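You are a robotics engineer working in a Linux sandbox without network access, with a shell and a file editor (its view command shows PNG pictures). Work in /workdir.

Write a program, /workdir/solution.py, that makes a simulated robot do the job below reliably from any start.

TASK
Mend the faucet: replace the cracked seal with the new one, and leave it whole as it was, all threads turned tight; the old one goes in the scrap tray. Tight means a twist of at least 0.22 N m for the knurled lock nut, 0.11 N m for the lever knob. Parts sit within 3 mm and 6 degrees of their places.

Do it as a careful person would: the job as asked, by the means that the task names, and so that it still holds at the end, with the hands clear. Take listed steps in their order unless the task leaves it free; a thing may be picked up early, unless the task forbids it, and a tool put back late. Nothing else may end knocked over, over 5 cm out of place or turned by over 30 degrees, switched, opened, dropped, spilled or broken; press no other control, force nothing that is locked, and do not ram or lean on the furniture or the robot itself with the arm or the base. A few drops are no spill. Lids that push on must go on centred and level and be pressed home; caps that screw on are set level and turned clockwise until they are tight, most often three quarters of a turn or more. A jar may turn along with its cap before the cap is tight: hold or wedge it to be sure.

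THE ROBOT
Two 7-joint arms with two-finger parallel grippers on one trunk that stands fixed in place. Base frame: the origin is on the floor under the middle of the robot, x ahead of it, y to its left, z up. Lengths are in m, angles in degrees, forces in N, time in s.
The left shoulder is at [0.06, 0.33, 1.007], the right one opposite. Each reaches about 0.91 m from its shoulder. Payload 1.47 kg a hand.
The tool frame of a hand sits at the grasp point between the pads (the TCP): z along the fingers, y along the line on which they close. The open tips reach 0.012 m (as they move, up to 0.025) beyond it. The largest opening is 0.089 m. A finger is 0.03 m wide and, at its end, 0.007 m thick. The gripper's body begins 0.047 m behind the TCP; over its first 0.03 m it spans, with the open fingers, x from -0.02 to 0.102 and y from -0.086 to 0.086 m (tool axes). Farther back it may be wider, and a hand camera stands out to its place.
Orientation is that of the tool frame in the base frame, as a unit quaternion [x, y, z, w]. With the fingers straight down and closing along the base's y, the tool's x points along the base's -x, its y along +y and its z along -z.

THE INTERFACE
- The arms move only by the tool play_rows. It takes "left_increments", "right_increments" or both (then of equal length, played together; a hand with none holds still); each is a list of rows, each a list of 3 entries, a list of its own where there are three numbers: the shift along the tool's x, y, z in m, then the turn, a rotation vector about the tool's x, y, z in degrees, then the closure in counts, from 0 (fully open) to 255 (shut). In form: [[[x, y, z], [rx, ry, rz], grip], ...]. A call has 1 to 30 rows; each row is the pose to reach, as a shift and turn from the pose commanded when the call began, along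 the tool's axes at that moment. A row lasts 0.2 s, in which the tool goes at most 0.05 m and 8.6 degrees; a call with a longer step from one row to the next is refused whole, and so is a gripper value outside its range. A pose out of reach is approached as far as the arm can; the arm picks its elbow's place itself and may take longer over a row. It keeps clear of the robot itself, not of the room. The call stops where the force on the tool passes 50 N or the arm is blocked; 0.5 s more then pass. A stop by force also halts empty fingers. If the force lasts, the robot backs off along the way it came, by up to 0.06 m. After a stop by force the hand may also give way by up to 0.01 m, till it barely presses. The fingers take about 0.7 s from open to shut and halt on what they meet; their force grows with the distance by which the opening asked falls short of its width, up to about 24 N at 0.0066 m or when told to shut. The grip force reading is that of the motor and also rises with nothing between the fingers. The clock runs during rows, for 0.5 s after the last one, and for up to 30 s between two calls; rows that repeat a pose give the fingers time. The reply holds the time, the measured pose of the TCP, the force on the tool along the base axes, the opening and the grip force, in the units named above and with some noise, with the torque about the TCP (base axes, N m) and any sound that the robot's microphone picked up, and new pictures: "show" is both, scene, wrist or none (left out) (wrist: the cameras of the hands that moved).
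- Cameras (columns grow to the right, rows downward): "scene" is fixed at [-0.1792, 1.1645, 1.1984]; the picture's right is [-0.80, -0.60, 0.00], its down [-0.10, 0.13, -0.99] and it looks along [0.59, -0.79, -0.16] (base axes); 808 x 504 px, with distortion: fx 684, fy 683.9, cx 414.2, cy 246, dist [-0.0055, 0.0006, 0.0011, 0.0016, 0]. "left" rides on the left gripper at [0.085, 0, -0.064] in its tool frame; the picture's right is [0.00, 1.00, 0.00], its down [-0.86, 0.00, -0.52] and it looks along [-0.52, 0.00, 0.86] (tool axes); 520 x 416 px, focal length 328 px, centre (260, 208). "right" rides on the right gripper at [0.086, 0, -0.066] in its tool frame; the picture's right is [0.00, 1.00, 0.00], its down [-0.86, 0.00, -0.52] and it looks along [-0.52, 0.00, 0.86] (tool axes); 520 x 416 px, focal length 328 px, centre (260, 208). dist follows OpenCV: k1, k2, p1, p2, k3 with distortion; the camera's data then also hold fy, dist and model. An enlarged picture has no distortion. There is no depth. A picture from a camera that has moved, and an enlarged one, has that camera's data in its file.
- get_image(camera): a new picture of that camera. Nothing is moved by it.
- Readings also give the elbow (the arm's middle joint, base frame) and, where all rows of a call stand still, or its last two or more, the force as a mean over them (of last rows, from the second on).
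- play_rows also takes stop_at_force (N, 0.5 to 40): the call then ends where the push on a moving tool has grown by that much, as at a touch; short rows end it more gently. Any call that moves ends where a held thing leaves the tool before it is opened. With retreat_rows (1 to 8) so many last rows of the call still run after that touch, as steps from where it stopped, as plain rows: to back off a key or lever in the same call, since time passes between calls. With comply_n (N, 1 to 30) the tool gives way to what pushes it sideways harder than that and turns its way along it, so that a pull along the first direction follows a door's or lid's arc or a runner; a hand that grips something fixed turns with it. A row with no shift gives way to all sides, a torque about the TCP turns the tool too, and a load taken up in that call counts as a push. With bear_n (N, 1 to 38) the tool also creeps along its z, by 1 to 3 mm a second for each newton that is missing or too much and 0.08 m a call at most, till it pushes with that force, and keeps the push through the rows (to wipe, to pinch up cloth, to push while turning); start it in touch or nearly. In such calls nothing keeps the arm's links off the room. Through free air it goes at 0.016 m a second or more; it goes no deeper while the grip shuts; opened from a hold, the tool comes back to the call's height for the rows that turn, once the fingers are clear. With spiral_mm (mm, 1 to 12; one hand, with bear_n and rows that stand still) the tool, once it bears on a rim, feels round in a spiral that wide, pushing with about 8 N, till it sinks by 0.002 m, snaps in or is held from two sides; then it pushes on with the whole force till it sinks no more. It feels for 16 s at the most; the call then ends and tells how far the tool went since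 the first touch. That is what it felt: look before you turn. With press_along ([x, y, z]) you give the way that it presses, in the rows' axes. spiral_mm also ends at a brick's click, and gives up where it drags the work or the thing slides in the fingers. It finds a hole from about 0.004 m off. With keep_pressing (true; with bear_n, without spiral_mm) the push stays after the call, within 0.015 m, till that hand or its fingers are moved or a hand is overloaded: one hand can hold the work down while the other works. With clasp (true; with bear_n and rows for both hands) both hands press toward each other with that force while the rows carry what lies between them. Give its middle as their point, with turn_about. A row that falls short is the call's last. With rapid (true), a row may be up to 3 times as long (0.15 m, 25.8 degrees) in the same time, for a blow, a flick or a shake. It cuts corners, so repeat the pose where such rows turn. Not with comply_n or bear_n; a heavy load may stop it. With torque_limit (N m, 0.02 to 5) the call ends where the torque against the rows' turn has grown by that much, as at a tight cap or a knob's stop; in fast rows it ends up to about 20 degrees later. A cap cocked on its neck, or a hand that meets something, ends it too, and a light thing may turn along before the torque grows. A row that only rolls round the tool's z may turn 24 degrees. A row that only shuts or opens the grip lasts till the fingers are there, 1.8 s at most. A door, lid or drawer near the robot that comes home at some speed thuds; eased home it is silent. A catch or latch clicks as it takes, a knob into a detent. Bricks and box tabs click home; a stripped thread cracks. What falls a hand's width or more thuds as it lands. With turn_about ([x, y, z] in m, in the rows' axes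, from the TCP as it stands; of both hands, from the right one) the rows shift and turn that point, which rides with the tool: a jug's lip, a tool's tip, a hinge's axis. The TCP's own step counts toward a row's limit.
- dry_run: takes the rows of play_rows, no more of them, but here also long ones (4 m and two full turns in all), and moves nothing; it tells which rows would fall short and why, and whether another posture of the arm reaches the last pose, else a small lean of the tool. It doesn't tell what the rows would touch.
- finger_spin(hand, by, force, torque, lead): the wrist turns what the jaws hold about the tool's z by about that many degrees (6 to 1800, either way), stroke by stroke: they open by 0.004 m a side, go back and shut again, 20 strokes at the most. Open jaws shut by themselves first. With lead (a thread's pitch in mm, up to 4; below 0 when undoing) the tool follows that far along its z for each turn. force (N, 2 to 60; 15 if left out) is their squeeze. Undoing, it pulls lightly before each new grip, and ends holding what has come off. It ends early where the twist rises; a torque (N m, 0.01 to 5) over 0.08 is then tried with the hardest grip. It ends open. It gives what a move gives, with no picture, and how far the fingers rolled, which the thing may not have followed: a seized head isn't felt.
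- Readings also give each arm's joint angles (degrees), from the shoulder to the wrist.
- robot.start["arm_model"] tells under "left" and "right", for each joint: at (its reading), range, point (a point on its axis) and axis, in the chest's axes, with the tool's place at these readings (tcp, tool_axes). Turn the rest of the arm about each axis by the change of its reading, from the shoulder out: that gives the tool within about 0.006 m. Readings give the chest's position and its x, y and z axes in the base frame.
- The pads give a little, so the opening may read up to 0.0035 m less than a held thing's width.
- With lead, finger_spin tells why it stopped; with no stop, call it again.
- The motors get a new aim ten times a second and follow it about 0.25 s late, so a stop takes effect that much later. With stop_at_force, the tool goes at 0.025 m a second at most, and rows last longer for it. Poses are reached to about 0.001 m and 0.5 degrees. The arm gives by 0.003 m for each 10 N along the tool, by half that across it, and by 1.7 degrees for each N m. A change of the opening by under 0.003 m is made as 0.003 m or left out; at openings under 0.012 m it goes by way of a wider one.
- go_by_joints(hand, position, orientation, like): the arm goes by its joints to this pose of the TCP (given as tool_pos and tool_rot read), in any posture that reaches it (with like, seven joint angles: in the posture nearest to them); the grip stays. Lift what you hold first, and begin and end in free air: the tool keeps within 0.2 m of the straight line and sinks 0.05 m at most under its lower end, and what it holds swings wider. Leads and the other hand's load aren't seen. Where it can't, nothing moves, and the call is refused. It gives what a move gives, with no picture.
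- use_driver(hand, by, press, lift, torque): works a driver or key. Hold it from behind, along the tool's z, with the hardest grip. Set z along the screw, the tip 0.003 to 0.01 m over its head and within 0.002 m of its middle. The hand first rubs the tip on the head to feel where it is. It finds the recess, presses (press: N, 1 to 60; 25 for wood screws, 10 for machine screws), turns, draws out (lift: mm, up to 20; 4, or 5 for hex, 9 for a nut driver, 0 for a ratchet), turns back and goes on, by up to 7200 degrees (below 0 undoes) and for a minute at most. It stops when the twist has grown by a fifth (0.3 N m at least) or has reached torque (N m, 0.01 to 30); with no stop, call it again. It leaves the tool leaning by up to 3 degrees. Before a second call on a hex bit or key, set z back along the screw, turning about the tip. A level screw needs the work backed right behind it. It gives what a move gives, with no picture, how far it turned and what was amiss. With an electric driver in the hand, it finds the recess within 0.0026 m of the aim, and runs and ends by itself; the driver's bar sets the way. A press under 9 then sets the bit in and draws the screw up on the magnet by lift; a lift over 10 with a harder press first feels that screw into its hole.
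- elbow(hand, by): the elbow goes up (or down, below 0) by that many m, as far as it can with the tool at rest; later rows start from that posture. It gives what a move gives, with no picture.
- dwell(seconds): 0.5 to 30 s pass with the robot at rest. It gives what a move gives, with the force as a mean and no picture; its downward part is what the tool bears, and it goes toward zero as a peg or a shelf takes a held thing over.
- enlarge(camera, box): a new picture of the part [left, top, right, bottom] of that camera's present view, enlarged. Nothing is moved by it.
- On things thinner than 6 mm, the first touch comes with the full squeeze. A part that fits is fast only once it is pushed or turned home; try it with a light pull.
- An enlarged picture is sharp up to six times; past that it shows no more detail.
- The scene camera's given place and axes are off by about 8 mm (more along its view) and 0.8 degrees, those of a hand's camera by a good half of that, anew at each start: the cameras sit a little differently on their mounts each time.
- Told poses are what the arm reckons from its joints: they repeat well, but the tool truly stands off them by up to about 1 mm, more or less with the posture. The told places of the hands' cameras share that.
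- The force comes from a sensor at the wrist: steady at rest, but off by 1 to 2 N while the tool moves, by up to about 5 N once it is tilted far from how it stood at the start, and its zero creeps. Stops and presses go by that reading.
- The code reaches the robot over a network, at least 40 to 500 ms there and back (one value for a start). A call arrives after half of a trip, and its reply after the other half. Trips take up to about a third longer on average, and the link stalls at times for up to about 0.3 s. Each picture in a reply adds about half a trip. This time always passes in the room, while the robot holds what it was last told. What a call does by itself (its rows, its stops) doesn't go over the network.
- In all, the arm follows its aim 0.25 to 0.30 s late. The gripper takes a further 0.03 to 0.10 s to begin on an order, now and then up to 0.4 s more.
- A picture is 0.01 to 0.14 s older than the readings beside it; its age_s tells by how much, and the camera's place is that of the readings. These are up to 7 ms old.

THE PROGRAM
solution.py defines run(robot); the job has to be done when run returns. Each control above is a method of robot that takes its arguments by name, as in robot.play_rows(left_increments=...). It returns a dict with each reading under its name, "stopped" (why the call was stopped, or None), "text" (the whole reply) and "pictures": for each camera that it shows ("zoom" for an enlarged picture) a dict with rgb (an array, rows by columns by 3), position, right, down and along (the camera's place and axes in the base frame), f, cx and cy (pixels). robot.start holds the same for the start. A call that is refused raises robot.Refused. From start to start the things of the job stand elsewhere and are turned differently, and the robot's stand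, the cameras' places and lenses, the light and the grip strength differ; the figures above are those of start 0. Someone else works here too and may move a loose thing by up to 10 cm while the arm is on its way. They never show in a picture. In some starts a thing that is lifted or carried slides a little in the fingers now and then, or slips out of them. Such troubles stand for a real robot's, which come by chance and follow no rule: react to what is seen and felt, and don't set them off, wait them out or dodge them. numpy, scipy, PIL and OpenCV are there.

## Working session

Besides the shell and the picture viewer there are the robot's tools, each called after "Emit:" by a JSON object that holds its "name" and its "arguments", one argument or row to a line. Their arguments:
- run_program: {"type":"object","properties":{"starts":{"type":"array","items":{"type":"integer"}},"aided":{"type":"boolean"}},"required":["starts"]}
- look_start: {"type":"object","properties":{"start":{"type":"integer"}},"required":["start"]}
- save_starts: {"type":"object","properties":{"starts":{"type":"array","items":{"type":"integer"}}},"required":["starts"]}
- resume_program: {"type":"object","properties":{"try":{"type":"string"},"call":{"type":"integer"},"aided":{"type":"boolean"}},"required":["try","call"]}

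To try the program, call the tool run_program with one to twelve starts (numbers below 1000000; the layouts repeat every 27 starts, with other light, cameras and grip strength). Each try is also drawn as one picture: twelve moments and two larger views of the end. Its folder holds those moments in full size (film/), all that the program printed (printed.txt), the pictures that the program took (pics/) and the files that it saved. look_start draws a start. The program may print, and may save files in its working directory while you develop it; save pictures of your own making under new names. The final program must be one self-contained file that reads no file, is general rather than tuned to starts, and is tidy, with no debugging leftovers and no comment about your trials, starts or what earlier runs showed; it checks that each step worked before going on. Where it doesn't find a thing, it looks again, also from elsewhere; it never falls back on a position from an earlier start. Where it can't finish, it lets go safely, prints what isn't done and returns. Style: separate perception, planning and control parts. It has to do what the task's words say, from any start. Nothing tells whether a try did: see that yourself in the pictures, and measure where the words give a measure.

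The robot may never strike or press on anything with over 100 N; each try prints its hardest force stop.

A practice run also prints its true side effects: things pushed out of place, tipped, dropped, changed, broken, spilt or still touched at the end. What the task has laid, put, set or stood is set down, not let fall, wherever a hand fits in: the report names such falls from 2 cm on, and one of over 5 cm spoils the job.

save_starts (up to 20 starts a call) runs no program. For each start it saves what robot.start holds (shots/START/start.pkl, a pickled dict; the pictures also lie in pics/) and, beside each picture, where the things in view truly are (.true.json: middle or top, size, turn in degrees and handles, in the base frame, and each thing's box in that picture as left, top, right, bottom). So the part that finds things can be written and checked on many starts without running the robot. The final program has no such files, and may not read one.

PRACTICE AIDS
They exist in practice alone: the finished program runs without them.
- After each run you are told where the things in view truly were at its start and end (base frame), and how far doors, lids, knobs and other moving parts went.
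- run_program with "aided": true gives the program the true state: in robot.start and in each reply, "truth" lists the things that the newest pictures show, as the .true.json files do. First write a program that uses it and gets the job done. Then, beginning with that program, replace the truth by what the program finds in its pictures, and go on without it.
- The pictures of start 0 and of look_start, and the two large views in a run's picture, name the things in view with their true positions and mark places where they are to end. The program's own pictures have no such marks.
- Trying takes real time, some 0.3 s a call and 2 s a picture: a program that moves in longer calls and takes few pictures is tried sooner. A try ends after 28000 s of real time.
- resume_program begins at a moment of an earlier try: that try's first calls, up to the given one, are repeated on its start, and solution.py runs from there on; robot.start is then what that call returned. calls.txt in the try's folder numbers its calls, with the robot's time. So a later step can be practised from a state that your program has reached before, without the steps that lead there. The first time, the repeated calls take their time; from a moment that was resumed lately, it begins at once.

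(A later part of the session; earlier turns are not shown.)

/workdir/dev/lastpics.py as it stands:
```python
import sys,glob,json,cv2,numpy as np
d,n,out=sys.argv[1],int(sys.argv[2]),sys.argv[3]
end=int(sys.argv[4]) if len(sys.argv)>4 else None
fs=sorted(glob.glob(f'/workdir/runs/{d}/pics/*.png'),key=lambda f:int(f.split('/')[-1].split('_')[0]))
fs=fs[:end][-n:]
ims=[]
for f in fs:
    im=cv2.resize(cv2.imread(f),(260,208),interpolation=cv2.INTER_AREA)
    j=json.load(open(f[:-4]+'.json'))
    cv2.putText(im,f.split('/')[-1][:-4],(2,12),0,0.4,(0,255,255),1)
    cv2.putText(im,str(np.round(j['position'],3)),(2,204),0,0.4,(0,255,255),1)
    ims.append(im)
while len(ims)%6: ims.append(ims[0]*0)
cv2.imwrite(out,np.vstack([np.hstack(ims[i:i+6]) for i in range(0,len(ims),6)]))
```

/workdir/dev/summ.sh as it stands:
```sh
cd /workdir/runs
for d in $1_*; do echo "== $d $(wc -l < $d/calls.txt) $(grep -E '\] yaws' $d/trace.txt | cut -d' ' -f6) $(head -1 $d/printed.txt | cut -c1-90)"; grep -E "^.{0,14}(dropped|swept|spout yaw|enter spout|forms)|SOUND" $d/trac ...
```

Emit:
{"name": "run_program", "arguments": {
  "starts": [4012,4013,4014,4015,4016,4017,4018,4019,4020,4021,4022,4023]
}}

```text
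start 4012: the program ran to its end; ended at 1473 s after 711 calls; force stops 0; side effects: none; picture: runs/079_start4012/film.png
truly, at the start (base frame, m): new seal middle [0.578, 0.068, 0.744], turned -108.0 degrees; swivel spout middle [0.568, 0.198, 0.868], turned -25.0 degrees; blue top seal middle [0.643, 0.163, 0.871], turned -45.0 degrees; glide ring middle [0.643, 0.163, 0.88], turned -45.0 degrees; dome cover middle [0.644, 0.162, 0.905], turned -45.0 degrees; faucet lever middle [0.666, 0.14, 0.923], turned -45.0 degrees; knurled lock nut middle [0.644, 0.162, 0.891], turned -45.0 degrees; lever knob middle [0.644, 0.162, 0.943], turned -45.0 degrees; cracked seal middle [0.644, 0.162, 0.812], turned -45.0 degrees; scrap tray top [0.827, -0.057, 0.743], turned -45.0 degrees
truly, at the end (base frame, m): new seal middle [0.643, 0.162, 0.812], turned -74.0 degrees; swivel spout middle [0.569, 0.199, 0.868], turned -27.0 degrees; blue top seal middle [0.644, 0.162, 0.871], turned -47.0 degrees; glide ring middle [0.644, 0.162, 0.88], turned -45.0 degrees; dome cover middle [0.644, 0.163, 0.905], turned -45.0 degrees; faucet lever middle [0.666, 0.14, 0.923], turned -45.0 degrees; knurled lock nut middle [0.644, 0.162, 0.891], turned 4.0 degrees; lever knob middle [0.644, 0.162, 0.943], turned 72.0 degrees; cracked seal middle [0.824, -0.055, 0.748], turned -112.0 degrees; scrap tray top [0.827, -0.057, 0.743], turned -45.0 degrees; faucet leaflet middle [0.933, 0.243, 0.873], turned -54.0 degrees
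The faucet is mended.
calls 711 pics 75 sim 1473.4 real 1524 cpu 28

start 4013: the program ran to its end; ended at 20 s after 15 calls; force stops 0; side effects: none; picture: runs/079_start4013/film.png
truly, at the start (base frame, m): new seal middle [0.602, 0.139, 0.744], turned -26.0 degrees; swivel spout middle [0.691, 0.338, 0.868], turned -70.0 degrees; blue top seal middle [0.72, 0.26, 0.871], turned -90.0 degrees; glide ring middle [0.72, 0.26, 0.88], turned -90.0 degrees; dome cover middle [0.72, 0.26, 0.905], turned -90.0 degrees; faucet lever middle [0.72, 0.229, 0.923], turned -90.0 degrees; knurled lock nut middle [0.72, 0.26, 0.891], turned -90.0 degrees; lever knob middle [0.72, 0.26, 0.943], turned -90.0 degrees; cracked seal middle [0.72, 0.26, 0.812], turned -90.0 degrees; scrap tray top [0.695, -0.025, 0.743], turned -90.0 degrees
truly, at the end (base frame, m): new seal middle [0.602, 0.139, 0.744], turned -26.0 degrees; swivel spout middle [0.691, 0.338, 0.868], turned -70.0 degrees; blue top seal middle [0.72, 0.26, 0.871], turned -90.0 degrees; glide ring middle [0.72, 0.26, 0.88], turned -90.0 degrees; dome cover middle [0.72, 0.26, 0.905], turned -90.0 degrees; faucet lever middle [0.72, 0.229, 0.923], turned -90.0 degrees; knurled lock nut middle [0.72, 0.26, 0.891], turned -90.0 degrees; lever knob middle [0.72, 0.26, 0.943], turned -90.0 degrees; cracked seal middle [0.72, 0.26, 0.812], turned -90.0 degrees; scrap tray top [0.695, -0.025, 0.743], turned -90.0 degrees; scrap tray middle [0.695, -0.025, 0.754], turned -90.0 degrees; faucet leaflet middle [1.032, 0.13, 0.873], turned -93.0 degrees
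Stopped: the knob's red dot is not to be seen. Not done: all of the repair.
calls 15 pics 7 sim 20.2 real 15 cpu 1

start 4014: the program ran to its end; ended at 1571 s after 755 calls; force stops 0; side effects: none; picture: runs/079_start4014/film.png
truly, at the start (base frame, m): new seal middle [0.68, 0.013, 0.744], turned 153.0 degrees; swivel spout middle [0.641, 0.188, 0.868], turned -70.0 degrees; blue top seal middle [0.67, 0.11, 0.871], turned -90.0 degrees; glide ring middle [0.67, 0.11, 0.88], turned -90.0 degrees; dome cover middle [0.67, 0.11, 0.905], turned -90.0 degrees; faucet lever middle [0.67, 0.079, 0.923], turned -90.0 degrees; knurled lock nut middle [0.67, 0.11, 0.891], turned -90.0 degrees; lever knob middle [0.67, 0.11, 0.943], turned -90.0 degrees; cracked seal middle [0.67, 0.11, 0.812], turned -90.0 degrees; scrap tray top [0.678, -0.113, 0.743], turned 18.0 degrees
truly, at the end (base frame, m): new seal middle [0.669, 0.111, 0.812], turned -99.0 degrees; swivel spout middle [0.642, 0.188, 0.868], turned -71.0 degrees; blue top seal middle [0.67, 0.109, 0.871], turned -92.0 degrees; glide ring middle [0.67, 0.109, 0.88], turned -90.0 degrees; dome cover middle [0.67, 0.11, 0.905], turned -105.0 degrees; faucet lever middle [0.67, 0.079, 0.923], turned -90.0 degrees; knurled lock nut middle [0.67, 0.11, 0.891], turned -140.0 degrees; lever knob middle [0.67, 0.11, 0.943], turned -147.0 degrees; cracked seal middle [0.679, -0.113, 0.748], turned -133.0 degrees; scrap tray top [0.678, -0.113, 0.743], turned 18.0 degrees; scrap tray middle [0.678, -0.113, 0.754], turned 18.0 degrees; leg socket middle [0.51, -0.397, 0.762], turned 0.0 degrees; cabinet floor panel middle [0.605, -0.622, 0.749], turned -90.0 degrees
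The faucet is mended.
calls 755 pics 80 sim 1571.1 real 1608 cpu 30

start 4015: the program ran to its end; ended at 1506 s after 762 calls; force stops 0; side effects: none; picture: runs/079_start4015/film.png
truly, at the start (base frame, m): new seal middle [0.656, 0.041, 0.744], turned -95.0 degrees; swivel spout middle [0.641, 0.288, 0.868], turned -70.0 degrees; blue top seal middle [0.67, 0.21, 0.871], turned -90.0 degrees; glide ring middle [0.67, 0.21, 0.88], turned -90.0 degrees; dome cover middle [0.67, 0.21, 0.905], turned -90.0 degrees; faucet lever middle [0.67, 0.179, 0.923], turned -90.0 degrees; knurled lock nut middle [0.67, 0.21, 0.891], turned -90.0 degrees; lever knob middle [0.67, 0.21, 0.943], turned -90.0 degrees; cracked seal middle [0.67, 0.21, 0.812], turned -90.0 degrees; scrap tray top [0.645, -0.075, 0.743], turned -90.0 degrees; leg socket middle [0.51, -0.215, 0.762], turned 0.0 degrees
truly, at the end (base frame, m): new seal middle [0.669, 0.21, 0.812], turned -24.0 degrees; swivel spout middle [0.642, 0.289, 0.868], turned -71.0 degrees; blue top seal middle [0.67, 0.21, 0.871], turned -91.0 degrees; glide ring middle [0.67, 0.209, 0.88], turned -92.0 degrees; dome cover middle [0.67, 0.21, 0.905], turned -104.0 degrees; faucet lever middle [0.67, 0.179, 0.923], turned -90.0 degrees; knurled lock nut middle [0.67, 0.21, 0.891], turned -162.0 degrees; lever knob middle [0.67, 0.21, 0.943], turned -149.0 degrees; cracked seal middle [0.645, -0.073, 0.748], turned 145.0 degrees; scrap tray top [0.645, -0.075, 0.743], turned -90.0 degrees; cabinet floor panel middle [0.605, -0.522, 0.749], turned -90.0 degrees; scrap tray middle [0.645, -0.075, 0.754], turned -90.0 degrees; cabinet leg middle [0.655, -0.742, 0.787], turned -90.0 degrees
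The faucet is mended.
calls 762 pics 87 sim 1506.4 real 1457 cpu 38

start 4016: the program ran to its end; ended at 1478 s after 714 calls; force stops 0; side effects: none; picture: runs/079_start4016/film.png
truly, at the start (base frame, m): new seal middle [0.593, -0.026, 0.744], turned -154.0 degrees; swivel spout middle [0.568, 0.198, 0.868], turned -25.0 degrees; blue top seal middle [0.643, 0.163, 0.871], turned -45.0 degrees; glide ring middle [0.643, 0.163, 0.88], turned -45.0 degrees; dome cover middle [0.644, 0.162, 0.905], turned -45.0 degrees; faucet lever middle [0.666, 0.14, 0.923], turned -45.0 degrees; knurled lock nut middle [0.644, 0.162, 0.891], turned -45.0 degrees; lever knob middle [0.644, 0.162, 0.943], turned -45.0 degrees; cracked seal middle [0.644, 0.162, 0.812], turned -45.0 degrees; scrap tray top [0.827, -0.057, 0.743], turned -45.0 degrees
truly, at the end (base frame, m): new seal middle [0.643, 0.163, 0.813], turned 48.0 degrees; swivel spout middle [0.568, 0.198, 0.868], turned -26.0 degrees; blue top seal middle [0.644, 0.162, 0.871], turned -45.0 degrees; glide ring middle [0.644, 0.162, 0.88], turned -44.0 degrees; dome cover middle [0.643, 0.162, 0.905], turned -46.0 degrees; faucet lever middle [0.666, 0.14, 0.923], turned -46.0 degrees; knurled lock nut middle [0.644, 0.162, 0.891], turned 76.0 degrees; lever knob middle [0.644, 0.162, 0.943], turned -105.0 degrees; cracked seal middle [0.828, -0.056, 0.748], turned -104.0 degrees; scrap tray top [0.827, -0.057, 0.743], turned -45.0 degrees; scrap tray middle [0.827, -0.057, 0.754], turned -45.0 degrees
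The faucet is mended.
calls 714 pics 81 sim 1478.2 real 1465 cpu 30

start 4017: the program ran to its end; ended at 1522 s after 816 calls; force stops 0; side effects: none; picture: runs/079_start4017/film.png
truly, at the start (base frame, m): new seal middle [0.53, 0.072, 0.744], turned 117.0 degrees; swivel spout middle [0.641, 0.238, 0.868], turned -70.0 degrees; blue top seal middle [0.67, 0.16, 0.871], turned -90.0 degrees; glide ring middle [0.67, 0.16, 0.88], turned -90.0 degrees; dome cover middle [0.67, 0.16, 0.905], turned -90.0 degrees; faucet lever middle [0.67, 0.129, 0.923], turned -90.0 degrees; knurled lock nut middle [0.67, 0.16, 0.891], turned -90.0 degrees; lever knob middle [0.67, 0.16, 0.943], turned -90.0 degrees; cracked seal middle [0.67, 0.16, 0.812], turned -90.0 degrees; scrap tray top [0.645, -0.125, 0.743], turned -90.0 degrees
truly, at the end (base frame, m): new seal middle [0.67, 0.16, 0.812], turned -171.0 degrees; swivel spout middle [0.641, 0.238, 0.868], turned -70.0 degrees; blue top seal middle [0.67, 0.159, 0.871], turned -90.0 degrees; glide ring middle [0.67, 0.159, 0.88], turned -105.0 degrees; dome cover middle [0.671, 0.161, 0.905], turned -91.0 degrees; faucet lever middle [0.67, 0.129, 0.923], turned -91.0 degrees; knurled lock nut middle [0.67, 0.16, 0.891], turned 28.0 degrees; lever knob middle [0.67, 0.16, 0.943], turned -26.0 degrees; cracked seal middle [0.643, -0.122, 0.748], turned 150.0 degrees; scrap tray top [0.645, -0.125, 0.743], turned -90.0 degrees; cabinet floor panel middle [0.605, -0.572, 0.749], turned -90.0 degrees; scrap tray middle [0.645, -0.125, 0.754], turned -90.0 degrees; faucet leaflet middle [0.949, -0.022, 0.873], turned -71.0 degrees; leg socket middle [0.51, -0.347, 0.762], turned 0.0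 degrees
The faucet is mended.
calls 816 pics 83 sim 1522.2 real 1567 cpu 35

start 4018: the program ran to its end; ended at 1402 s after 712 calls; force stops 0; side effects: none; picture: runs/079_start4018/film.png
truly, at the start (base frame, m): new seal middle [0.663, 0.394, 0.744], turned -119.0 degrees; swivel spout middle [0.641, 0.288, 0.868], turned -70.0 degrees; blue top seal middle [0.67, 0.21, 0.871], turned -90.0 degrees; glide ring middle [0.67, 0.21, 0.88], turned -90.0 degrees; dome cover middle [0.67, 0.21, 0.905], turned -90.0 degrees; faucet lever middle [0.67, 0.179, 0.923], turned -90.0 degrees; knurled lock nut middle [0.67, 0.21, 0.891], turned -90.0 degrees; lever knob middle [0.67, 0.21, 0.943], turned -90.0 degrees; cracked seal middle [0.67, 0.21, 0.812], turned -90.0 degrees; scrap tray top [0.645, -0.075, 0.743], turned -90.0 degrees
truly, at the end (base frame, m): new seal middle [0.67, 0.21, 0.812], turned 54.0 degrees; swivel spout middle [0.642, 0.288, 0.868], turned -71.0 degrees; blue top seal middle [0.67, 0.21, 0.871], turned -90.0 degrees; glide ring middle [0.67, 0.209, 0.88], turned -92.0 degrees; dome cover middle [0.67, 0.21, 0.905], turned -90.0 degrees; faucet lever middle [0.67, 0.179, 0.923], turned -90.0 degrees; knurled lock nut middle [0.67, 0.21, 0.891], turned 8.0 degrees; lever knob middle [0.67, 0.21, 0.943], turned -147.0 degrees; cracked seal middle [0.644, -0.076, 0.748], turned -123.0 degrees; scrap tray top [0.645, -0.075, 0.743], turned -90.0 degrees; scrap tray middle [0.645, -0.075, 0.754], turned -90.0 degrees; cabinet floor panel middle [0.605, -0.522, 0.749], turned -90.0 degrees; cabinet leg middle [0.655, -0.742, 0.787], turned -90.0 degrees
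The faucet is mended.
calls 712 pics 76 sim 1401.6 real 1414 cpu 29

start 4019: the program ran to its end; ended at 1620 s after 722 calls; force stops 0; side effects: none; picture: runs/079_start4019/film.png
truly, at the start (base frame, m): new seal middle [0.713, -0.101, 0.744], turned -95.0 degrees; swivel spout middle [0.641, 0.188, 0.868], turned -70.0 degrees; blue top seal middle [0.67, 0.11, 0.871], turned -90.0 degrees; glide ring middle [0.67, 0.11, 0.88], turned -90.0 degrees; dome cover middle [0.67, 0.11, 0.905], turned -90.0 degrees; faucet lever middle [0.67, 0.079, 0.923], turned -90.0 degrees; knurled lock nut middle [0.67, 0.11, 0.891], turned -90.0 degrees; lever knob middle [0.67, 0.11, 0.943], turned -90.0 degrees; cracked seal middle [0.67, 0.11, 0.812], turned -90.0 degrees; scrap tray top [0.574, -0.115, 0.743], turned -46.0 degrees
truly, at the end (base frame, m): new seal middle [0.67, 0.109, 0.812], turned 32.0 degrees; swivel spout middle [0.641, 0.188, 0.868], turned -70.0 degrees; blue top seal middle [0.67, 0.109, 0.871], turned -90.0 degrees; glide ring middle [0.67, 0.109, 0.88], turned -88.0 degrees; dome cover middle [0.67, 0.109, 0.905], turned -90.0 degrees; faucet lever middle [0.67, 0.078, 0.923], turned -90.0 degrees; knurled lock nut middle [0.67, 0.11, 0.891], turned 21.0 degrees; lever knob middle [0.67, 0.11, 0.943], turned -151.0 degrees; cracked seal middle [0.571, -0.116, 0.748], turned -120.0 degrees; scrap tray top [0.574, -0.115, 0.743], turned -46.0 degrees; scrap tray middle [0.574, -0.115, 0.754], turned -46.0 degrees; leg socket middle [0.51, -0.397, 0.762], turned 0.0 degrees; cabinet floor panel middle [0.605, -0.622, 0.749], turned -90.0 degrees
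The faucet is mended.
calls 722 pics 80 sim 1620.1 real 1543 cpu 30

start 4020: the program ran to its end; ended at 1182 s after 610 calls; force stops 0; side effects: none; picture: runs/079_start4020/film.png
truly, at the start (base frame, m): new seal middle [0.589, 0.321, 0.744], turned 175.0 degrees; swivel spout middle [0.568, 0.41, 0.868], turned -25.0 degrees; blue top seal middle [0.643, 0.375, 0.871], turned -45.0 degrees; glide ring middle [0.643, 0.375, 0.88], turned -45.0 degrees; dome cover middle [0.643, 0.375, 0.905], turned -45.0 degrees; faucet lever middle [0.666, 0.353, 0.923], turned -45.0 degrees; knurled lock nut middle [0.643, 0.375, 0.891], turned -45.0 degrees; lever knob middle [0.643, 0.375, 0.943], turned -45.0 degrees; cracked seal middle [0.643, 0.375, 0.812], turned -45.0 degrees; scrap tray top [0.696, 0.218, 0.743], turned -64.0 degrees
truly, at the end (base frame, m): new seal middle [0.643, 0.374, 0.813], turned 14.0 degrees; swivel spout middle [0.567, 0.409, 0.866], turned -24.0 degrees; blue top seal middle [0.643, 0.375, 0.872], turned -45.0 degrees; glide ring middle [0.474, 0.413, 0.744], turned -46.0 degrees; dome cover middle [0.62, 0.671, 0.747], turned -18.0 degrees; faucet lever middle [0.503, 0.591, 0.751], turned 30.0 degrees; knurled lock nut middle [0.572, 0.158, 0.746], turned 12.0 degrees; lever knob middle [0.524, 0.238, 0.75], turned 27.0 degrees; cracked seal middle [0.692, 0.217, 0.748], turned -57.0 degrees; scrap tray top [0.696, 0.218, 0.743], turned -64.0 degrees; faucet leaflet middle [0.962, 0.434, 0.873], turned -42.0 degrees; scrap tray middle [0.696, 0.218, 0.754], turned -64.0 degrees; toe kick clip middle [0.983, 0.109, 0.75], turned -57.0 degrees
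Stopped: the glide ring is not to be found. Not done: put back the glide ring; put back the knurled lock nut; put back the dome cover; put back the faucet lever; put back the lever knob; take the hand clear.
calls 610 pics 80 sim 1182.2 real 1165 cpu 36

start 4021: the program ran to its end; ended at 1464 s after 780 calls; force stops 0; side effects: none; picture: runs/079_start4021/film.png
truly, at the start (base frame, m): new seal middle [0.744, 0.043, 0.744], turned 28.0 degrees; swivel spout middle [0.641, 0.238, 0.868], turned -70.0 degrees; blue top seal middle [0.67, 0.16, 0.871], turned -90.0 degrees; glide ring middle [0.67, 0.16, 0.88], turned -90.0 degrees; dome cover middle [0.67, 0.16, 0.905], turned -90.0 degrees; faucet lever middle [0.67, 0.129, 0.923], turned -90.0 degrees; knurled lock nut middle [0.67, 0.16, 0.891], turned -90.0 degrees; lever knob middle [0.67, 0.16, 0.943], turned -90.0 degrees; cracked seal middle [0.67, 0.16, 0.812], turned -90.0 degrees; scrap tray top [0.645, -0.125, 0.743], turned -90.0 degrees
truly, at the end (base frame, m): new seal middle [0.669, 0.161, 0.812], turned 150.0 degrees; swivel spout middle [0.641, 0.238, 0.868], turned -70.0 degrees; blue top seal middle [0.67, 0.159, 0.871], turned -90.0 degrees; glide ring middle [0.67, 0.159, 0.88], turned -88.0 degrees; dome cover middle [0.67, 0.159, 0.905], turned -90.0 degrees; faucet lever middle [0.669, 0.128, 0.923], turned -90.0 degrees; knurled lock nut middle [0.67, 0.16, 0.891], turned 31.0 degrees; lever knob middle [0.67, 0.16, 0.943], turned -148.0 degrees; cracked seal middle [0.645, -0.126, 0.748], turned 151.0 degrees; scrap tray top [0.645, -0.125, 0.743], turned -90.0 degrees; cabinet floor panel middle [0.605, -0.572, 0.749], turned -90.0 degrees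; scrap tray middle [0.645, -0.125, 0.754], turned -90.0 degrees; leg socket middle [0.51, -0.347, 0.762], turned 0.0 degrees
The faucet is mended.
calls 780 pics 80 sim 1463.9 real 1510 cpu 30

start 4022: the program ran to its end; ended at 1663 s after 781 calls; force stops 0; side effects: none; picture: runs/079_start4022/film.png
truly, at the start (base frame, m): new seal middle [0.777, 0.291, 0.744], turned -146.0 degrees; swivel spout middle [0.641, 0.288, 0.868], turned -70.0 degrees; blue top seal middle [0.67, 0.21, 0.871], turned -90.0 degrees; glide ring middle [0.67, 0.21, 0.88], turned -90.0 degrees; dome cover middle [0.67, 0.21, 0.905], turned -90.0 degrees; faucet lever middle [0.67, 0.179, 0.923], turned -90.0 degrees; knurled lock nut middle [0.67, 0.21, 0.891], turned -90.0 degrees; lever knob middle [0.67, 0.21, 0.943], turned -90.0 degrees; cracked seal middle [0.67, 0.21, 0.812], turned -90.0 degrees; scrap tray top [0.641, -0.007, 0.743], turned 81.0 degrees
truly, at the end (base frame, m): new seal middle [0.67, 0.21, 0.812], turned -146.0 degrees; swivel spout middle [0.642, 0.289, 0.868], turned -71.0 degrees; blue top seal middle [0.669, 0.21, 0.871], turned -92.0 degrees; glide ring middle [0.67, 0.209, 0.88], turned -91.0 degrees; dome cover middle [0.67, 0.209, 0.905], turned -106.0 degrees; faucet lever middle [0.67, 0.178, 0.923], turned -90.0 degrees; knurled lock nut middle [0.67, 0.21, 0.891], turned 27.0 degrees; lever knob middle [0.67, 0.21, 0.943], turned -145.0 degrees; cracked seal middle [0.642, -0.007, 0.748], turned 146.0 degrees; scrap tray top [0.642, -0.007, 0.743], turned 81.0 degrees; scrap tray middle [0.642, -0.007, 0.754], turned 81.0 degrees; cabinet floor panel middle [0.605, -0.522, 0.749], turned -90.0 degrees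; cabinet leg middle [0.655, -0.742, 0.787], turned -90.0 degrees
The faucet is mended.
calls 781 pics 91 sim 1663.3 real 1569 cpu 34

start 4023: the program ran to its end; ended at 1509 s after 713 calls; force stops 0; side effects: none; picture: runs/079_start4023/film.png
truly, at the start (base frame, m): new seal middle [0.517, 0.151, 0.744], turned -81.0 degrees; swivel spout middle [0.641, 0.338, 0.868], turned -70.0 degrees; blue top seal middle [0.67, 0.26, 0.871], turned -90.0 degrees; glide ring middle [0.67, 0.26, 0.88], turned -90.0 degrees; dome cover middle [0.67, 0.26, 0.905], turned -90.0 degrees; faucet lever middle [0.67, 0.229, 0.923], turned -90.0 degrees; knurled lock nut middle [0.67, 0.26, 0.891], turned -90.0 degrees; lever knob middle [0.67, 0.26, 0.943], turned -90.0 degrees; cracked seal middle [0.67, 0.26, 0.812], turned -90.0 degrees; scrap tray top [0.692, 0.075, 0.743], turned 30.0 degrees; leg socket middle [0.51, -0.165, 0.762], turned 0.0 degrees
truly, at the end (base frame, m): new seal middle [0.669, 0.26, 0.812], turned -12.0 degrees; swivel spout middle [0.643, 0.339, 0.868], turned -71.0 degrees; blue top seal middle [0.67, 0.259, 0.871], turned -71.0 degrees; glide ring middle [0.669, 0.259, 0.88], turned -12.0 degrees; dome cover middle [0.67, 0.26, 0.905], turned -91.0 degrees; faucet lever middle [0.671, 0.229, 0.923], turned -89.0 degrees; knurled lock nut middle [0.67, 0.26, 0.891], turned 6.0 degrees; lever knob middle [0.67, 0.26, 0.943], turned -145.0 degrees; cracked seal middle [0.691, 0.077, 0.748], turned 159.0 degrees; scrap tray middle [0.693, 0.075, 0.754], turned 30.0 degrees; faucet leaflet middle [0.969, 0.131, 0.873], turned -79.0 degrees; cabinet leg middle [0.655, -0.692, 0.787], turned -90.0 degrees;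 cabinet floor panel middle [0.605, -0.472, 0.749], turned -90.0 degrees
The faucet is mended.
calls 713 pics 81 sim 1509.2 real 1437 cpu 29
```

```bash
cd /workdir/dev; bash summ.sh 079; grep -c "unwound\|hang anew" ../runs/079*/trace.txt | grep -v ":0"
```

```text
== 079_start4012 711 155 The faucet is mended.
e-11 e-12 yaw 155.5; yaw 153.7; 
== 079_start4013 15  Stopped: the knob's red dot is not to be seen. Not done: all of the repair.

== 079_start4014 755 110.2 The faucet is mended.
THUD 
  [269 523s] dropped knurled lock nut <[0.67 0.1086 0.9856] yaw 70.2 lean 0.0>
e-13 e-13 yaw 111.2; yaw 109.6; 
== 079_start4015 762 110.1 The faucet is mended.
THUD 
  [261 476s] dropped knurled lock nut <[0.6693 0.2095 0.9851] yaw 79.1 lean 0.0>
e-11 e-13 yaw 111.1; THUD 
  [544 957s] dropped knurled lock nut <[0.6768 0.4305 0.9854] yaw 12.5 lean 0.2>
f:lock f:lock yaw 109.4; 
  [659 1239s] dropped faucet lever <[0.5186 0.0888 0.7918] yaw -28.4 lean 0.2>
f:lever f:lever 
== 079_start4016 714 154.8 The faucet is mended.
e-12 f:seal f:seal e-12 yaw 155.1; yaw 156; yaw 154.6; 
== 079_start4017 816 110 The faucet is mended.
e-12 e-12 yaw 110.1; yaw 110.3; yaw 110.3; yaw 111.2; yaw 110.4; f:knob f:knob 
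== 079_start4018 712 110.4 The faucet is mended.
e-4 e-12 e-12 yaw 112; yaw 110.3; 
== 079_start4019 722 109.8 The faucet is mended.
e-12 e-12 yaw 109.9; yaw 111.1; yaw 110.2; 
== 079_start4020 610 154.9 Stopped: the glide ring is not to be found. Not done: put back the glide ring; put back th
e-11 e-12 f:ring f:ring f:ring f:ring f:ring f:ring f:ring f:ring f:ring f:ring f:ring f:ring f:ring f:ring f:ring f:ring f:ring f:ring f:ring f:ring f:ring f:ring f:ring 
== 079_start4021 780 110 The faucet is mended.
e-11 e-12 yaw 112.1; yaw 111.1; yaw 110.4; 
== 079_start4022 781 110.1 The faucet is mended.
e-12 
  [432 831s] dropped new seal <[0.6699 0.2084 0.9588] yaw 43.6 lean 0.4>
f:seal f:seal f:seal f:seal e-12 yaw 110.8; yaw 109.2; 
== 079_start4023 713 109.6 The faucet is mended.
e-12 e-13 yaw 109.7; yaw 110.4; yaw 109; 
../runs/079_start4020/trace.txt:1
```

```bash
cd /workdir/dev; cat ../runs/079_start4013/trace.txt | cut -c1-200; ls ../runs/079_start4013/pics; python3 lastpics.py ../runs/079_start4013 8 /tmp/m1.png
```

```text
[7 11s] dot score 0.3185
[7 11s] dot fit 0.2578 0.8876
[10 15s] dot score 0.000416
[13 18s] dot score 0.3802
[13 18s] dot fit 0.3657 0.8848
[15 20s] dot score 0.3143
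[15 20s] dot fit 0.2989 0.8874
000_left.json
000_left.png
000_right.json
000_right.png
000_scene.json
000_scene.png
001_right.json
001_right.png
005_left.json
005_left.png
008_zoom.json
008_zoom.png
012_zoom.json
012_zoom.png
015_zoom.json
015_zoom.png
018_zoom.json
018_zoom.png
```

```bash
cd /workdir/runs && grep -n "glide" 079_start4020/trace.txt | head -12 | cut -c1-200; awk '/===== put back the glide/{f=1} f{print}' 079_start4020/trace.txt | cut -c1-190 | head -36
```

```text
103:[280 567s] ===== take off the glide ring
105:[290 588s] grip glide ring 0.0533 28 [ 0.4 -0.3  0.4]
108:[297 602s] park glide ring <[0.4918 0.3188 0.7401] yaw -1.5 lean 0.0> 0.072
110:[303 613s] lying glide ring <[0.4916 0.3185 0.7401] yaw -1.5 lean 0.0> 0.7067 [-0.3768 -0.0778  0.3241]
194:[510 1010s] ===== put back the glide ring
196:[518 1022s] lying glide ring <[0.4917 0.3183 0.7401] yaw -1.5 lean 0.0> 0.6961 [-0.3793 -0.0774  0.334 ]
198:[523 1032s] grip glide ring 0 22.4 [ 0.  -0.9  2.2]
200:[531 1045s] lying glide ring <[0.4917 0.3183 0.7401] yaw -1.5 lean 0.0> 0 [ 0.034   0.019  -0.0457]
202:[537 1060s] lying glide ring <[0.474  0.4133 0.7401] yaw 0.0 lean 0.0> 0.7919 None
203:[538 1060s] forms glide ring <[0.474  0.4133 0.7401] yaw 0.0 lean 0.0> [0.75] <[0.4741 0.4128 0.7401] yaw 0.0 lean 0.0>
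205:[544 1072s] forms glide ring <[0.4741 0.4128 0.7401] yaw 0.0 lean 0.0> [0.23] <[0.4751 0.4124 0.7401] yaw 0.0 lean 0.0>
207:[547 1081s] lying glide ring <[0.4917 0.3183 0.7401] yaw 0.0 lean 0.0> 0 [ 0.0551 -0.0041 -0.135 ]
[510 1010s] ===== put back the glide ring
[517 1022s] at [0.4914 0.3189 0.8234] [-1.3  0.2  0.1] [  2.2   6.1  -0.7 136.   -0.1  37.7   0.3]
[518 1022s] lying glide ring <[0.4917 0.3183 0.7401] yaw -1.5 lean 0.0> 0.6961 [-0.3793 -0.0774  0.334 ]
[521 1029s] table touch 0.2333 True
[523 1032s] grip glide ring 0 22.4 [ 0.  -0.9  2.2]
[530 1045s] at [0.492  0.3184 0.8234] [-61.7  -0.1  -0.1] [  1.2   6.4   0.3 135.6  -0.1  38.2 -60.1]
[531 1045s] lying glide ring <[0.4917 0.3183 0.7401] yaw -1.5 lean 0.0> 0 [ 0.034   0.019  -0.0457]
[536 1060s] at [0.5005 0.2831 0.9743] [103.6  30.9  -0.2] [-13.1   8.2  34.5 108.9 -29.6  84.7 133.8]
[537 1060s] lying glide ring <[0.474  0.4133 0.7401] yaw 0.0 lean 0.0> 0.7919 None
[538 1060s] forms glide ring <[0.474  0.4133 0.7401] yaw 0.0 lean 0.0> [0.75] <[0.4741 0.4128 0.7401] yaw 0.0 lean 0.0>
[543 1072s] at [0.5634 0.4067 0.9587] [-3.7 -0.1  0.2] [-21.5   8.2  13.6 108.7  -2.3  63.4 -10.6]
[544 1072s] forms glide ring <[0.4741 0.4128 0.7401] yaw 0.0 lean 0.0> [0.23] <[0.4751 0.4124 0.7401] yaw 0.0 lean 0.0>
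[547 1081s] at [0.5002 0.2826 0.9737] [103.6  30.9  -0. ] [ -9.9   7.9  31.2 108.9 -29.   84.5 133.3]
[547 1081s] lying glide ring <[0.4917 0.3183 0.7401] yaw 0.0 lean 0.0> 0 [ 0.0551 -0.0041 -0.135 ]
[547 1081s] lying glide ring <[0.5929 0.3663 0.7951] yaw 0.0 lean 0.0> 0.2003 [-0.2847 -0.0707  0.0794]
[548 1081s] forms glide ring <[0.5929 0.3663 0.7951] yaw 0.0 lean 0.0> [0.17] <[0.594  0.3662 0.7951] yaw 0.0 lean 0.0>
[549 1081s] forms glide ring <[0.4518 0.4068 0.7401] yaw 0.0 lean 0.0> [0.0] <[0.4518 0.4068 0.7401] yaw 0.0 lean 0.0>
[550 1081s] forms glide ring <[0.4518 0.4228 0.7401] yaw 0.0 lean 0.0> [0.0] <[0.4518 0.4228 0.7401] yaw 0.0 lean 0.0>
[551 1081s] forms glide ring <[0.4558 0.4268 0.7401] yaw 0.0 lean 0.0> [0.0] <[0.4558 0.4268 0.7401] yaw 0.0 lean 0.0>
[552 1081s] forms glide ring <[0.4958 0.4108 0.7401] yaw 0.0 lean 0.0> [0.0] <[0.4958 0.4108 0.7401] yaw 0.0 lean 0.0>
[554 1094s] elbow [ 30.1 -50.  -48.6 154.  -15.7  44.  -43.7]
[556 1097s] at [0.4173 0.3829 0.9739] [-40.8  31.1  -0.2] [ -4.3 -34.3 -16.2 153.2  24.6  46.5 -74.8]
[557 1097s] lying glide ring <[0.4757 0.4117 0.7401] yaw 0.0 lean 0.0> 0.8189 [-0.4334 -0.0918  0.4391]
[558 1097s] forms glide ring <[0.4757 0.4117 0.7401] yaw 0.0 lean 0.0> [0.78] <[0.4755 0.4118 0.7401] yaw 0.0 lean 0.0>
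[560 1103s] at [0.5647 0.4058 0.9588] [-3.9 -0.2  0.1] [-11.4   8.2   3.1 108.3  -0.6  63.6 -12. ]
[561 1103s] forms glide ring <[0.4755 0.4118 0.7401] yaw 0.0 lean 0.0> [0.22] <[0.4752 0.4127 0.7401] yaw 0.0 lean 0.0>
[565 1111s] at [0.4177 0.3833 0.9735] [-40.7  31.2  -0.3] [ -4.8 -34.  -15.9 153.   25.2  46.7 -75.2]
[565 1111s] lying glide ring <[0.2996 0.3427 0.7401] yaw 0.0 lean 0.0> 0.1951 [ 0.0142 -0.0152 -0.2299]
[566 1111s] forms glide ring <[0.2996 0.3427 0.7401] yaw 0.0 lean 0.0> [0.12] <[0.2891 0.343  0.7401] yaw 0.0 lean 0.0>
[566 1111s] lying glide ring <[0.592  0.3971 0.7951] yaw 0.0 lean 0.0> 0.21 [-1.5197 -0.0062 -0.6248]
[567 1111s] forms glide ring <[0.592  0.3971 0.7951] yaw 0.0 lean 0.0> [0.18] <[0.5963 0.3981 0.7951] yaw 0.0 lean 0.0>
[568 1111s] forms glide ring <[0.4918 0.4028 0.7401] yaw 0.0 lean 0.0> [0.0] <[0.4918 0.4028 0.7401] yaw 0.0 lean 0.0>
[569 1111s] forms glide ring <[0.4518 0.4148 0.7401] yaw 0.0 lean 0.0> [0.0] <[0.4518 0.4148 0.7401] yaw 0.0 lean 0.0>
[570 1111s] forms glide ring <[0.4598 0.4308 0.7401] yaw 0.0 lean 0.0> [0.0] <[0.4598 0.4308 0.7401] yaw 0.0 lean 0.0>
[572 1120s] at [0.5901 0.2183 0.9738] [-90.7  31.    0. ] [  13.3   13.4  -14.7  103.5   37.2   69.1 -107.1]
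[573 1120s] lying glide ring <[0.59   0.1822 0.7401] yaw 0.0 lean 0.0> 0 [ 0.5848 -1.0595 -0.9125]
```

View /tmp/m1.png

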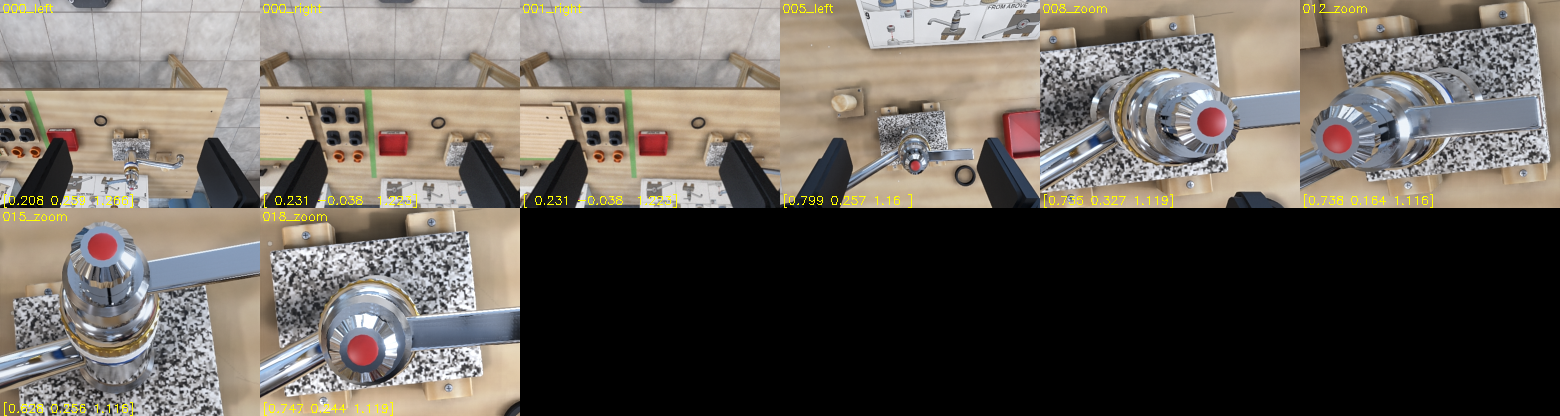

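```bash
cd /workdir/dev; wc -l src/*.py; grep -n "def sight_dot" -A70 src/c_perception.py
```

```text
   130 src/a_base.py
   213 src/b_shapes.py
   441 src/c_perception.py
   422 src/d_planning.py
   140 src/e_control.py
  1107 src/f_job.py
  2453 total
255:def sight_dot(view, guess, reach):
256-    """The exact pixel of the middle of the knob's red dot, or None."""
257-    pixel = red_dot_pixel(view, guess, reach)
258-    if pixel is None:
259-        return None
260-    rough = view.pose.origin + view.ray(pixel) * np.linalg.norm(guess - view.pose.origin)
261-    freedoms = [slide(0.003 * view.pose.axes[:, 0]), slide(0.003 * view.pose.axes[:, 1]),
262-                slide(0.1 * (rough - view.pose.origin))]
263-    fit = fit_shape(view, DOT, Pose(rough), freedoms)
264-    trace('dot fit', fit.score, np.linalg.norm(fit.pose.origin - view.pose.origin) / np.linalg.norm(guess - view.pose.origin))
265-    return view.project(fit.pose.origin) if fit.score > 0.3 else None
266-
267-
268-def calibrate(camera, sightings, dot, height=None):
269-    """Finds the camera's true mount and the dot's place from (view, pixel) pairs. Returns the dot and the misfit."""
270-    def misses(values):
271-        mount, point = camera.told_mount.nudged(values[:6]), values[6:]
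272-        errors = []
273-        for view, pixel in sightings:
274-            local = (view.tool * mount).to_local(point)
275-            errors.append((local[:2] - local[2] * (pixel - view.centre) / view.focal) / (0.003 * local[2]))
276-        errors += [values[:3] / 0.005, values[3:6] / 0.5, [0.0 if height is None else (point[2] - height) / 0.0001]]
277-        return np.concatenate(errors)
278-
279-    result = least_squares(misses, np.r_[np.zeros(6), dot], x_scale=[1e-3] * 3 + [1] * 3 + [1e-3] * 3, loss="soft_l1")
280-    camera.mount, camera.error = camera.told_mount.nudged(result.x[:6]), 0.0
281-    trace('mount', result.x[:3] * 1000, result.x[3:6], 'dot', result.x[6:], 'res', result.fun[:-7].round(1))
282-    return result.x[6:], float(np.median(np.abs(result.fun[:-7])))
283-
284-
285-def tints(rgb):
286-    """Warmth, greenness and brightness on a log scale; shadows hardly change the first two."""
287-    red, green, blue = np.moveaxis(np.log(rgb + 8), -1, 0)
288-    return np.stack([red - blue, 2 * green - red - blue, green], -1)
289-
290-
291-def circle(pose, radius, height, count=48):
292-    return pose.to_world(radius * heading(np.arange(count) * 360 / count) + UP * height)
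293-
294-
295-def table_tint(view, foot):
296-    points = np.vstack([circle(Pose(foot), radius, 0) for radius in np.arange(0.1, 0.2, 0.01)])
297-    return np.median(tints(sample(view.rgb, view.project(points[~hidden(view, points)]))), axis=0) * [1, 1, 0]
298-
299-
300-def has_colour(view, part, pose, bodies=()):
301-    """Whether the picture has the part's colour where the part would show it; glare on metal passes too."""
302-    points = circle(pose, *part.swatch)
303-    points = points[~hidden(view, points, bodies)]
304-    around = circle(pose, part.shape.radius + 0.012, 0)
305-    around = around[~hidden(view, around, [(part.shape, pose)])]
306-    if len(points) < 8 or len(around) < 4:
307-        return False
308-    rgb = sample(view.rgb, view.project(points))
309-    if np.median(rgb.max(1)) > 243 and not part.rubber:
310-        return True
311-    colour = np.median(tints(rgb), axis=0) - view.wood
312-    colour[2] -= np.median(tints(sample(view.rgb, view.project(around)))[:, 2])
313-    trace(None, setattr(view, 'colour', colour))
314-    return all(low <= value <= high for value, (low, high) in zip(colour, part.colour))
315-
316-
317-def bare_wood(view, points, coolest=-0.16):
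318-    """Whether the picture shows plain table at each of these points of the table's plane; its red may be clipped."""
319-    pixels = view.project(points)
320-    rgb, tensor = sample(cv2.GaussianBlur(view.rgb, (0, 0), 1.2), pixels), sample(edge_tensor(view, 1.4), pixels)
321-    warmth, greenness, _ = np.moveaxis(tints(rgb) - view.wood, -1, 0)
322-    wooden = (warmth > coolest) & (warmth < 0.27) & (np.abs(greenness) < 0.11)
323-    clipped = (rgb[..., 0] > 250) & (np.abs(warmth + greenness) < 0.2)
324-    return (wooden | clipped) & (tensor[..., 0] + tensor[..., 2] < 0.4 ** 2) & view.shows(points, 0)
325-
```

```bash
cd /workdir/dev; grep -n "def _pick_out" -A75 src/e_control.py; grep -n "dot" src/f_job.py src/e_control.py src/d_planning.py
```

```text
src/f_job.py:54:        dot = self.calibrate(arm, slab + UP * (DOT_LEVEL - SLAB_TOP), outward)
src/f_job.py:55:        foot = dot - UP * DOT_LEVEL
src/f_job.py:59:    def calibrate(self, arm, dot, outward):
src/f_job.py:60:        """Looks at the knob's red dot from all sides and touches it. Returns where it is."""
src/f_job.py:64:                arm.move(arm.camera.tool_for(dot + turn("z", outward) @ aside, 0.25, outward, tilt))
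src/f_job.py:65:                view = arm.look_at(dot, 0.06)
src/f_job.py:66:                if (pixel := sight_dot(view, dot, 0.05)) is not None:
src/f_job.py:69:            raise Failure("the knob's red dot is not to be seen")
src/f_job.py:70:        dot, miss = meeting_point(np.array([view.pose.origin for view, _ in sightings]),
src/f_job.py:76:                arm.move(tool_pose(dot + UP * max(height, 0.04), outward + angle))
src/f_job.py:77:                arm.move(tool_pose(dot + UP * height, outward + angle))
src/f_job.py:78:                view = arm.look_at(dot, 0.025)
src/f_job.py:79:                if (pixel := sight_dot(view, dot, 0.018)) is not None:
src/f_job.py:81:                arm.rise_to(dot[2] + 0.04)
src/f_job.py:83:            raise Failure("the knob's red dot is not to be seen from near")
src/f_job.py:84:        dot, _ = calibrate(arm.camera, sightings, dot)
src/f_job.py:85:        arm.move(tool_pose(dot + UP * 0.04, outward))
src/f_job.py:92:        dot, misfit = calibrate(arm.camera, sightings, dot, top + 0.0003)
src/f_job.py:95:        return dot
```

```bash
cd /workdir/dev; sed -n 1,130p src/f_job.py
```

```text
# =============================================================================
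# Skills: surveying the bench, and handling the things on it
# =============================================================================

LEAST_SQUEEZE = 0.6  # jaws that rest with less hold nothing


def need(value, complaint):
    if value is None:
        raise Failure(complaint)
    return value


def room_for(part):
    """The radius of what an enlarged picture has to show around a lying part."""
    return 0.075 if part.handle else 0.05


class Survey:
    """Finds the faucet, calibrates the working hand's camera on it, and maps the bench."""

    def __init__(self, robot):
        self.robot = robot
        self.arms = [Arm(robot, side) for side in ("left", "right")]

    def slab(self):
        """Where the speckled slab is, from where it shows in several pictures."""
        sightings, first = [], [arm.pose for arm in self.arms]
        views = [arm.camera.view(self.robot.start["pictures"][arm.side], arm.width) for arm in self.arms]
        for shift in ((0.06, 0.1, 0), (0.1, -0.1, 0), (0.12, 0, -0.06), None):
            sightings += [(view.pose.origin, view.ray(pixel)) for view in views
                          if (pixel := slab_pixel(view)) is not None]
            for i, one in enumerate(sightings):
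                for other in sightings[:i]:
                    point, miss = meeting_point(*np.array([one, other]).transpose(1, 0, 2))
                    if one[1] @ other[1] < 0.985 and miss < 0.02 and 0.2 < (point - one[0]) @ one[1] < 1.2:
                        return point
            if shift is not None:
                for arm, pose in zip(self.arms, first):
                    arm.slide_to(pose.origin + shift)
                views = [arm.look() for arm in self.arms]
        raise Failure("the faucet is not to be seen")

    def run(self):
        """Returns the arm that is to do the work, the other one, and the bench."""
        slab = self.slab()
        arm, idle = sorted(self.arms, key=lambda one: span(one.chain.shoulder, slab))
        glimpse = idle.look()
        idle.swing_to(idle.chain.waiting_pose())
        outward = arm.chain.outward(slab)
        arm.swing_to(arm.camera.tool_for(slab, 0.45, outward, 31))
        overview = arm.look()
        slab = overview.on_level(need(slab_pixel(overview), "the faucet's slab is not to be seen from above"), slab[2])
        dot = self.calibrate(arm, slab + UP * (DOT_LEVEL - SLAB_TOP), outward)
        foot = dot - UP * DOT_LEVEL
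        idle.camera.wood = table_tint(glimpse, foot)
        return arm, idle, self.map(arm, Bench(foot, TableMap(foot)), outward)

    def calibrate(self, arm, dot, outward):
        """Looks at the knob's red dot from all sides and touches it. Returns where it is."""
        sightings = []
        for aside, tilt in (((0, 0.08, 0), 31), ((-0.02, -0.08, 0), 22), ((-0.06, 0, 0), 40), ((0.02, 0, 0), 31)):
            if len(sightings) < 2:
                arm.move(arm.camera.tool_for(dot + turn("z", outward) @ aside, 0.25, outward, tilt))
                view = arm.look_at(dot, 0.06)
                if (pixel := sight_dot(view, dot, 0.05)) is not None:
                    sightings.append((view, pixel))
        if len(sightings) < 2:
            raise Failure("the knob's red dot is not to be seen")
        dot, miss = meeting_point(np.array([view.pose.origin for view, _ in sightings]),
                                  np.array([view.ray(pixel) for view, pixel in sightings]))
        if miss > 0.004:
            raise Failure("the views of the knob do not agree")
        for angle, height in ((-130, 0.04), (-45, 0.015), (45, 0.04), (130, 0.015), (90, 0.04), (0, 0.02), (-90, 0.04)):
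            if len(sightings) < 6:
                arm.move(tool_pose(dot + UP * max(height, 0.04), outward + angle))
                arm.move(tool_pose(dot + UP * height, outward + angle))
                view = arm.look_at(dot, 0.025)
                if (pixel := sight_dot(view, dot, 0.018)) is not None:
                    sightings.append((view, pixel))
                arm.rise_to(dot[2] + 0.04)
        if len(sightings) < 5:
            raise Failure("the knob's red dot is not to be seen from near")
        dot, _ = calibrate(arm.camera, sightings, dot)
        arm.move(tool_pose(dot + UP * 0.04, outward))
        arm.jaws(0)
        if not arm.feel_along(-UP * 0.028, 2, 0.001):
            raise Failure("the knob is not felt where it is seen")
        top = arm.pose.origin[2] - tip_reach(0)
        arm.rise_to(top + 0.042)
        arm.jaws(FULL_OPENING)
        dot, misfit = calibrate(arm.camera, sightings, dot, top + 0.0003)
        if misfit > 2:
            raise Failure("the hand's camera cannot be calibrated")
        return dot

    def map(self, arm, bench, outward):
        foot = bench.foot
        arm.lift_elbow()
        arm.move(arm.camera.tool_for(foot, 0.46, outward, 31))
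        view = arm.look()
        view.wood = arm.camera.wood = table_tint(view, foot)
        faucet = fit_yaw(view, FAUCET, Pose(foot), 180)
        spout = fit_yaw(view, TUBE, bench.on_post(SPOUT.seat), 180)
        lever = fit_yaw(view, HANDLE, bench.on_post(LEVER.seat, faucet.pose.yaw), 8)
        trace('yaws', faucet.pose.yaw, faucet.score, spout.pose.yaw, spout.score, lever.pose.yaw, lever.score, view.wood)
        if min(faucet.score, spout.score, lever.score) < 0.15:
            raise Failure("it cannot be made out how the faucet is turned")
        bench.yaw, bench.spout_yaw, bench.lever_yaw = faucet.pose.yaw, spout.pose.yaw, lever.pose.yaw
        bench.peg = faucet.pose.to_world(PEG_FROM_FAUCET)
        bench.places = {part: bench.seat(part) for part in (KNOB, LEVER, DOME, NUT, GLIDE, SPOUT)}
        planner, views = Planner(arm.chain, arm.camera, bench), [view]
        for angle in (-110, 120):
            pose = planner.viewpoint(foot + 0.15 * heading(outward + angle), 0.46)
            if pose is not None:
                arm.move(pose)
                views.append(arm.look())
        for view in views:
            bench.table.add(view)
            bench.tray = bench.tray or find_tray(view, foot[2])
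        seal = best_of(fit_lying(view, NEW_SEAL, Pose(view.on_level(view.centre, foot[2])), 0.24, bench.table.surrounds)
                       for view in views)
        trace('new seal', seal.pose, seal.score)
        if seal.score > 0.25:
            bench.places[NEW_SEAL] = seal.pose
        return bench


class Hand:
    """Finds, takes, carries and sets down things on the bench with one arm."""
```

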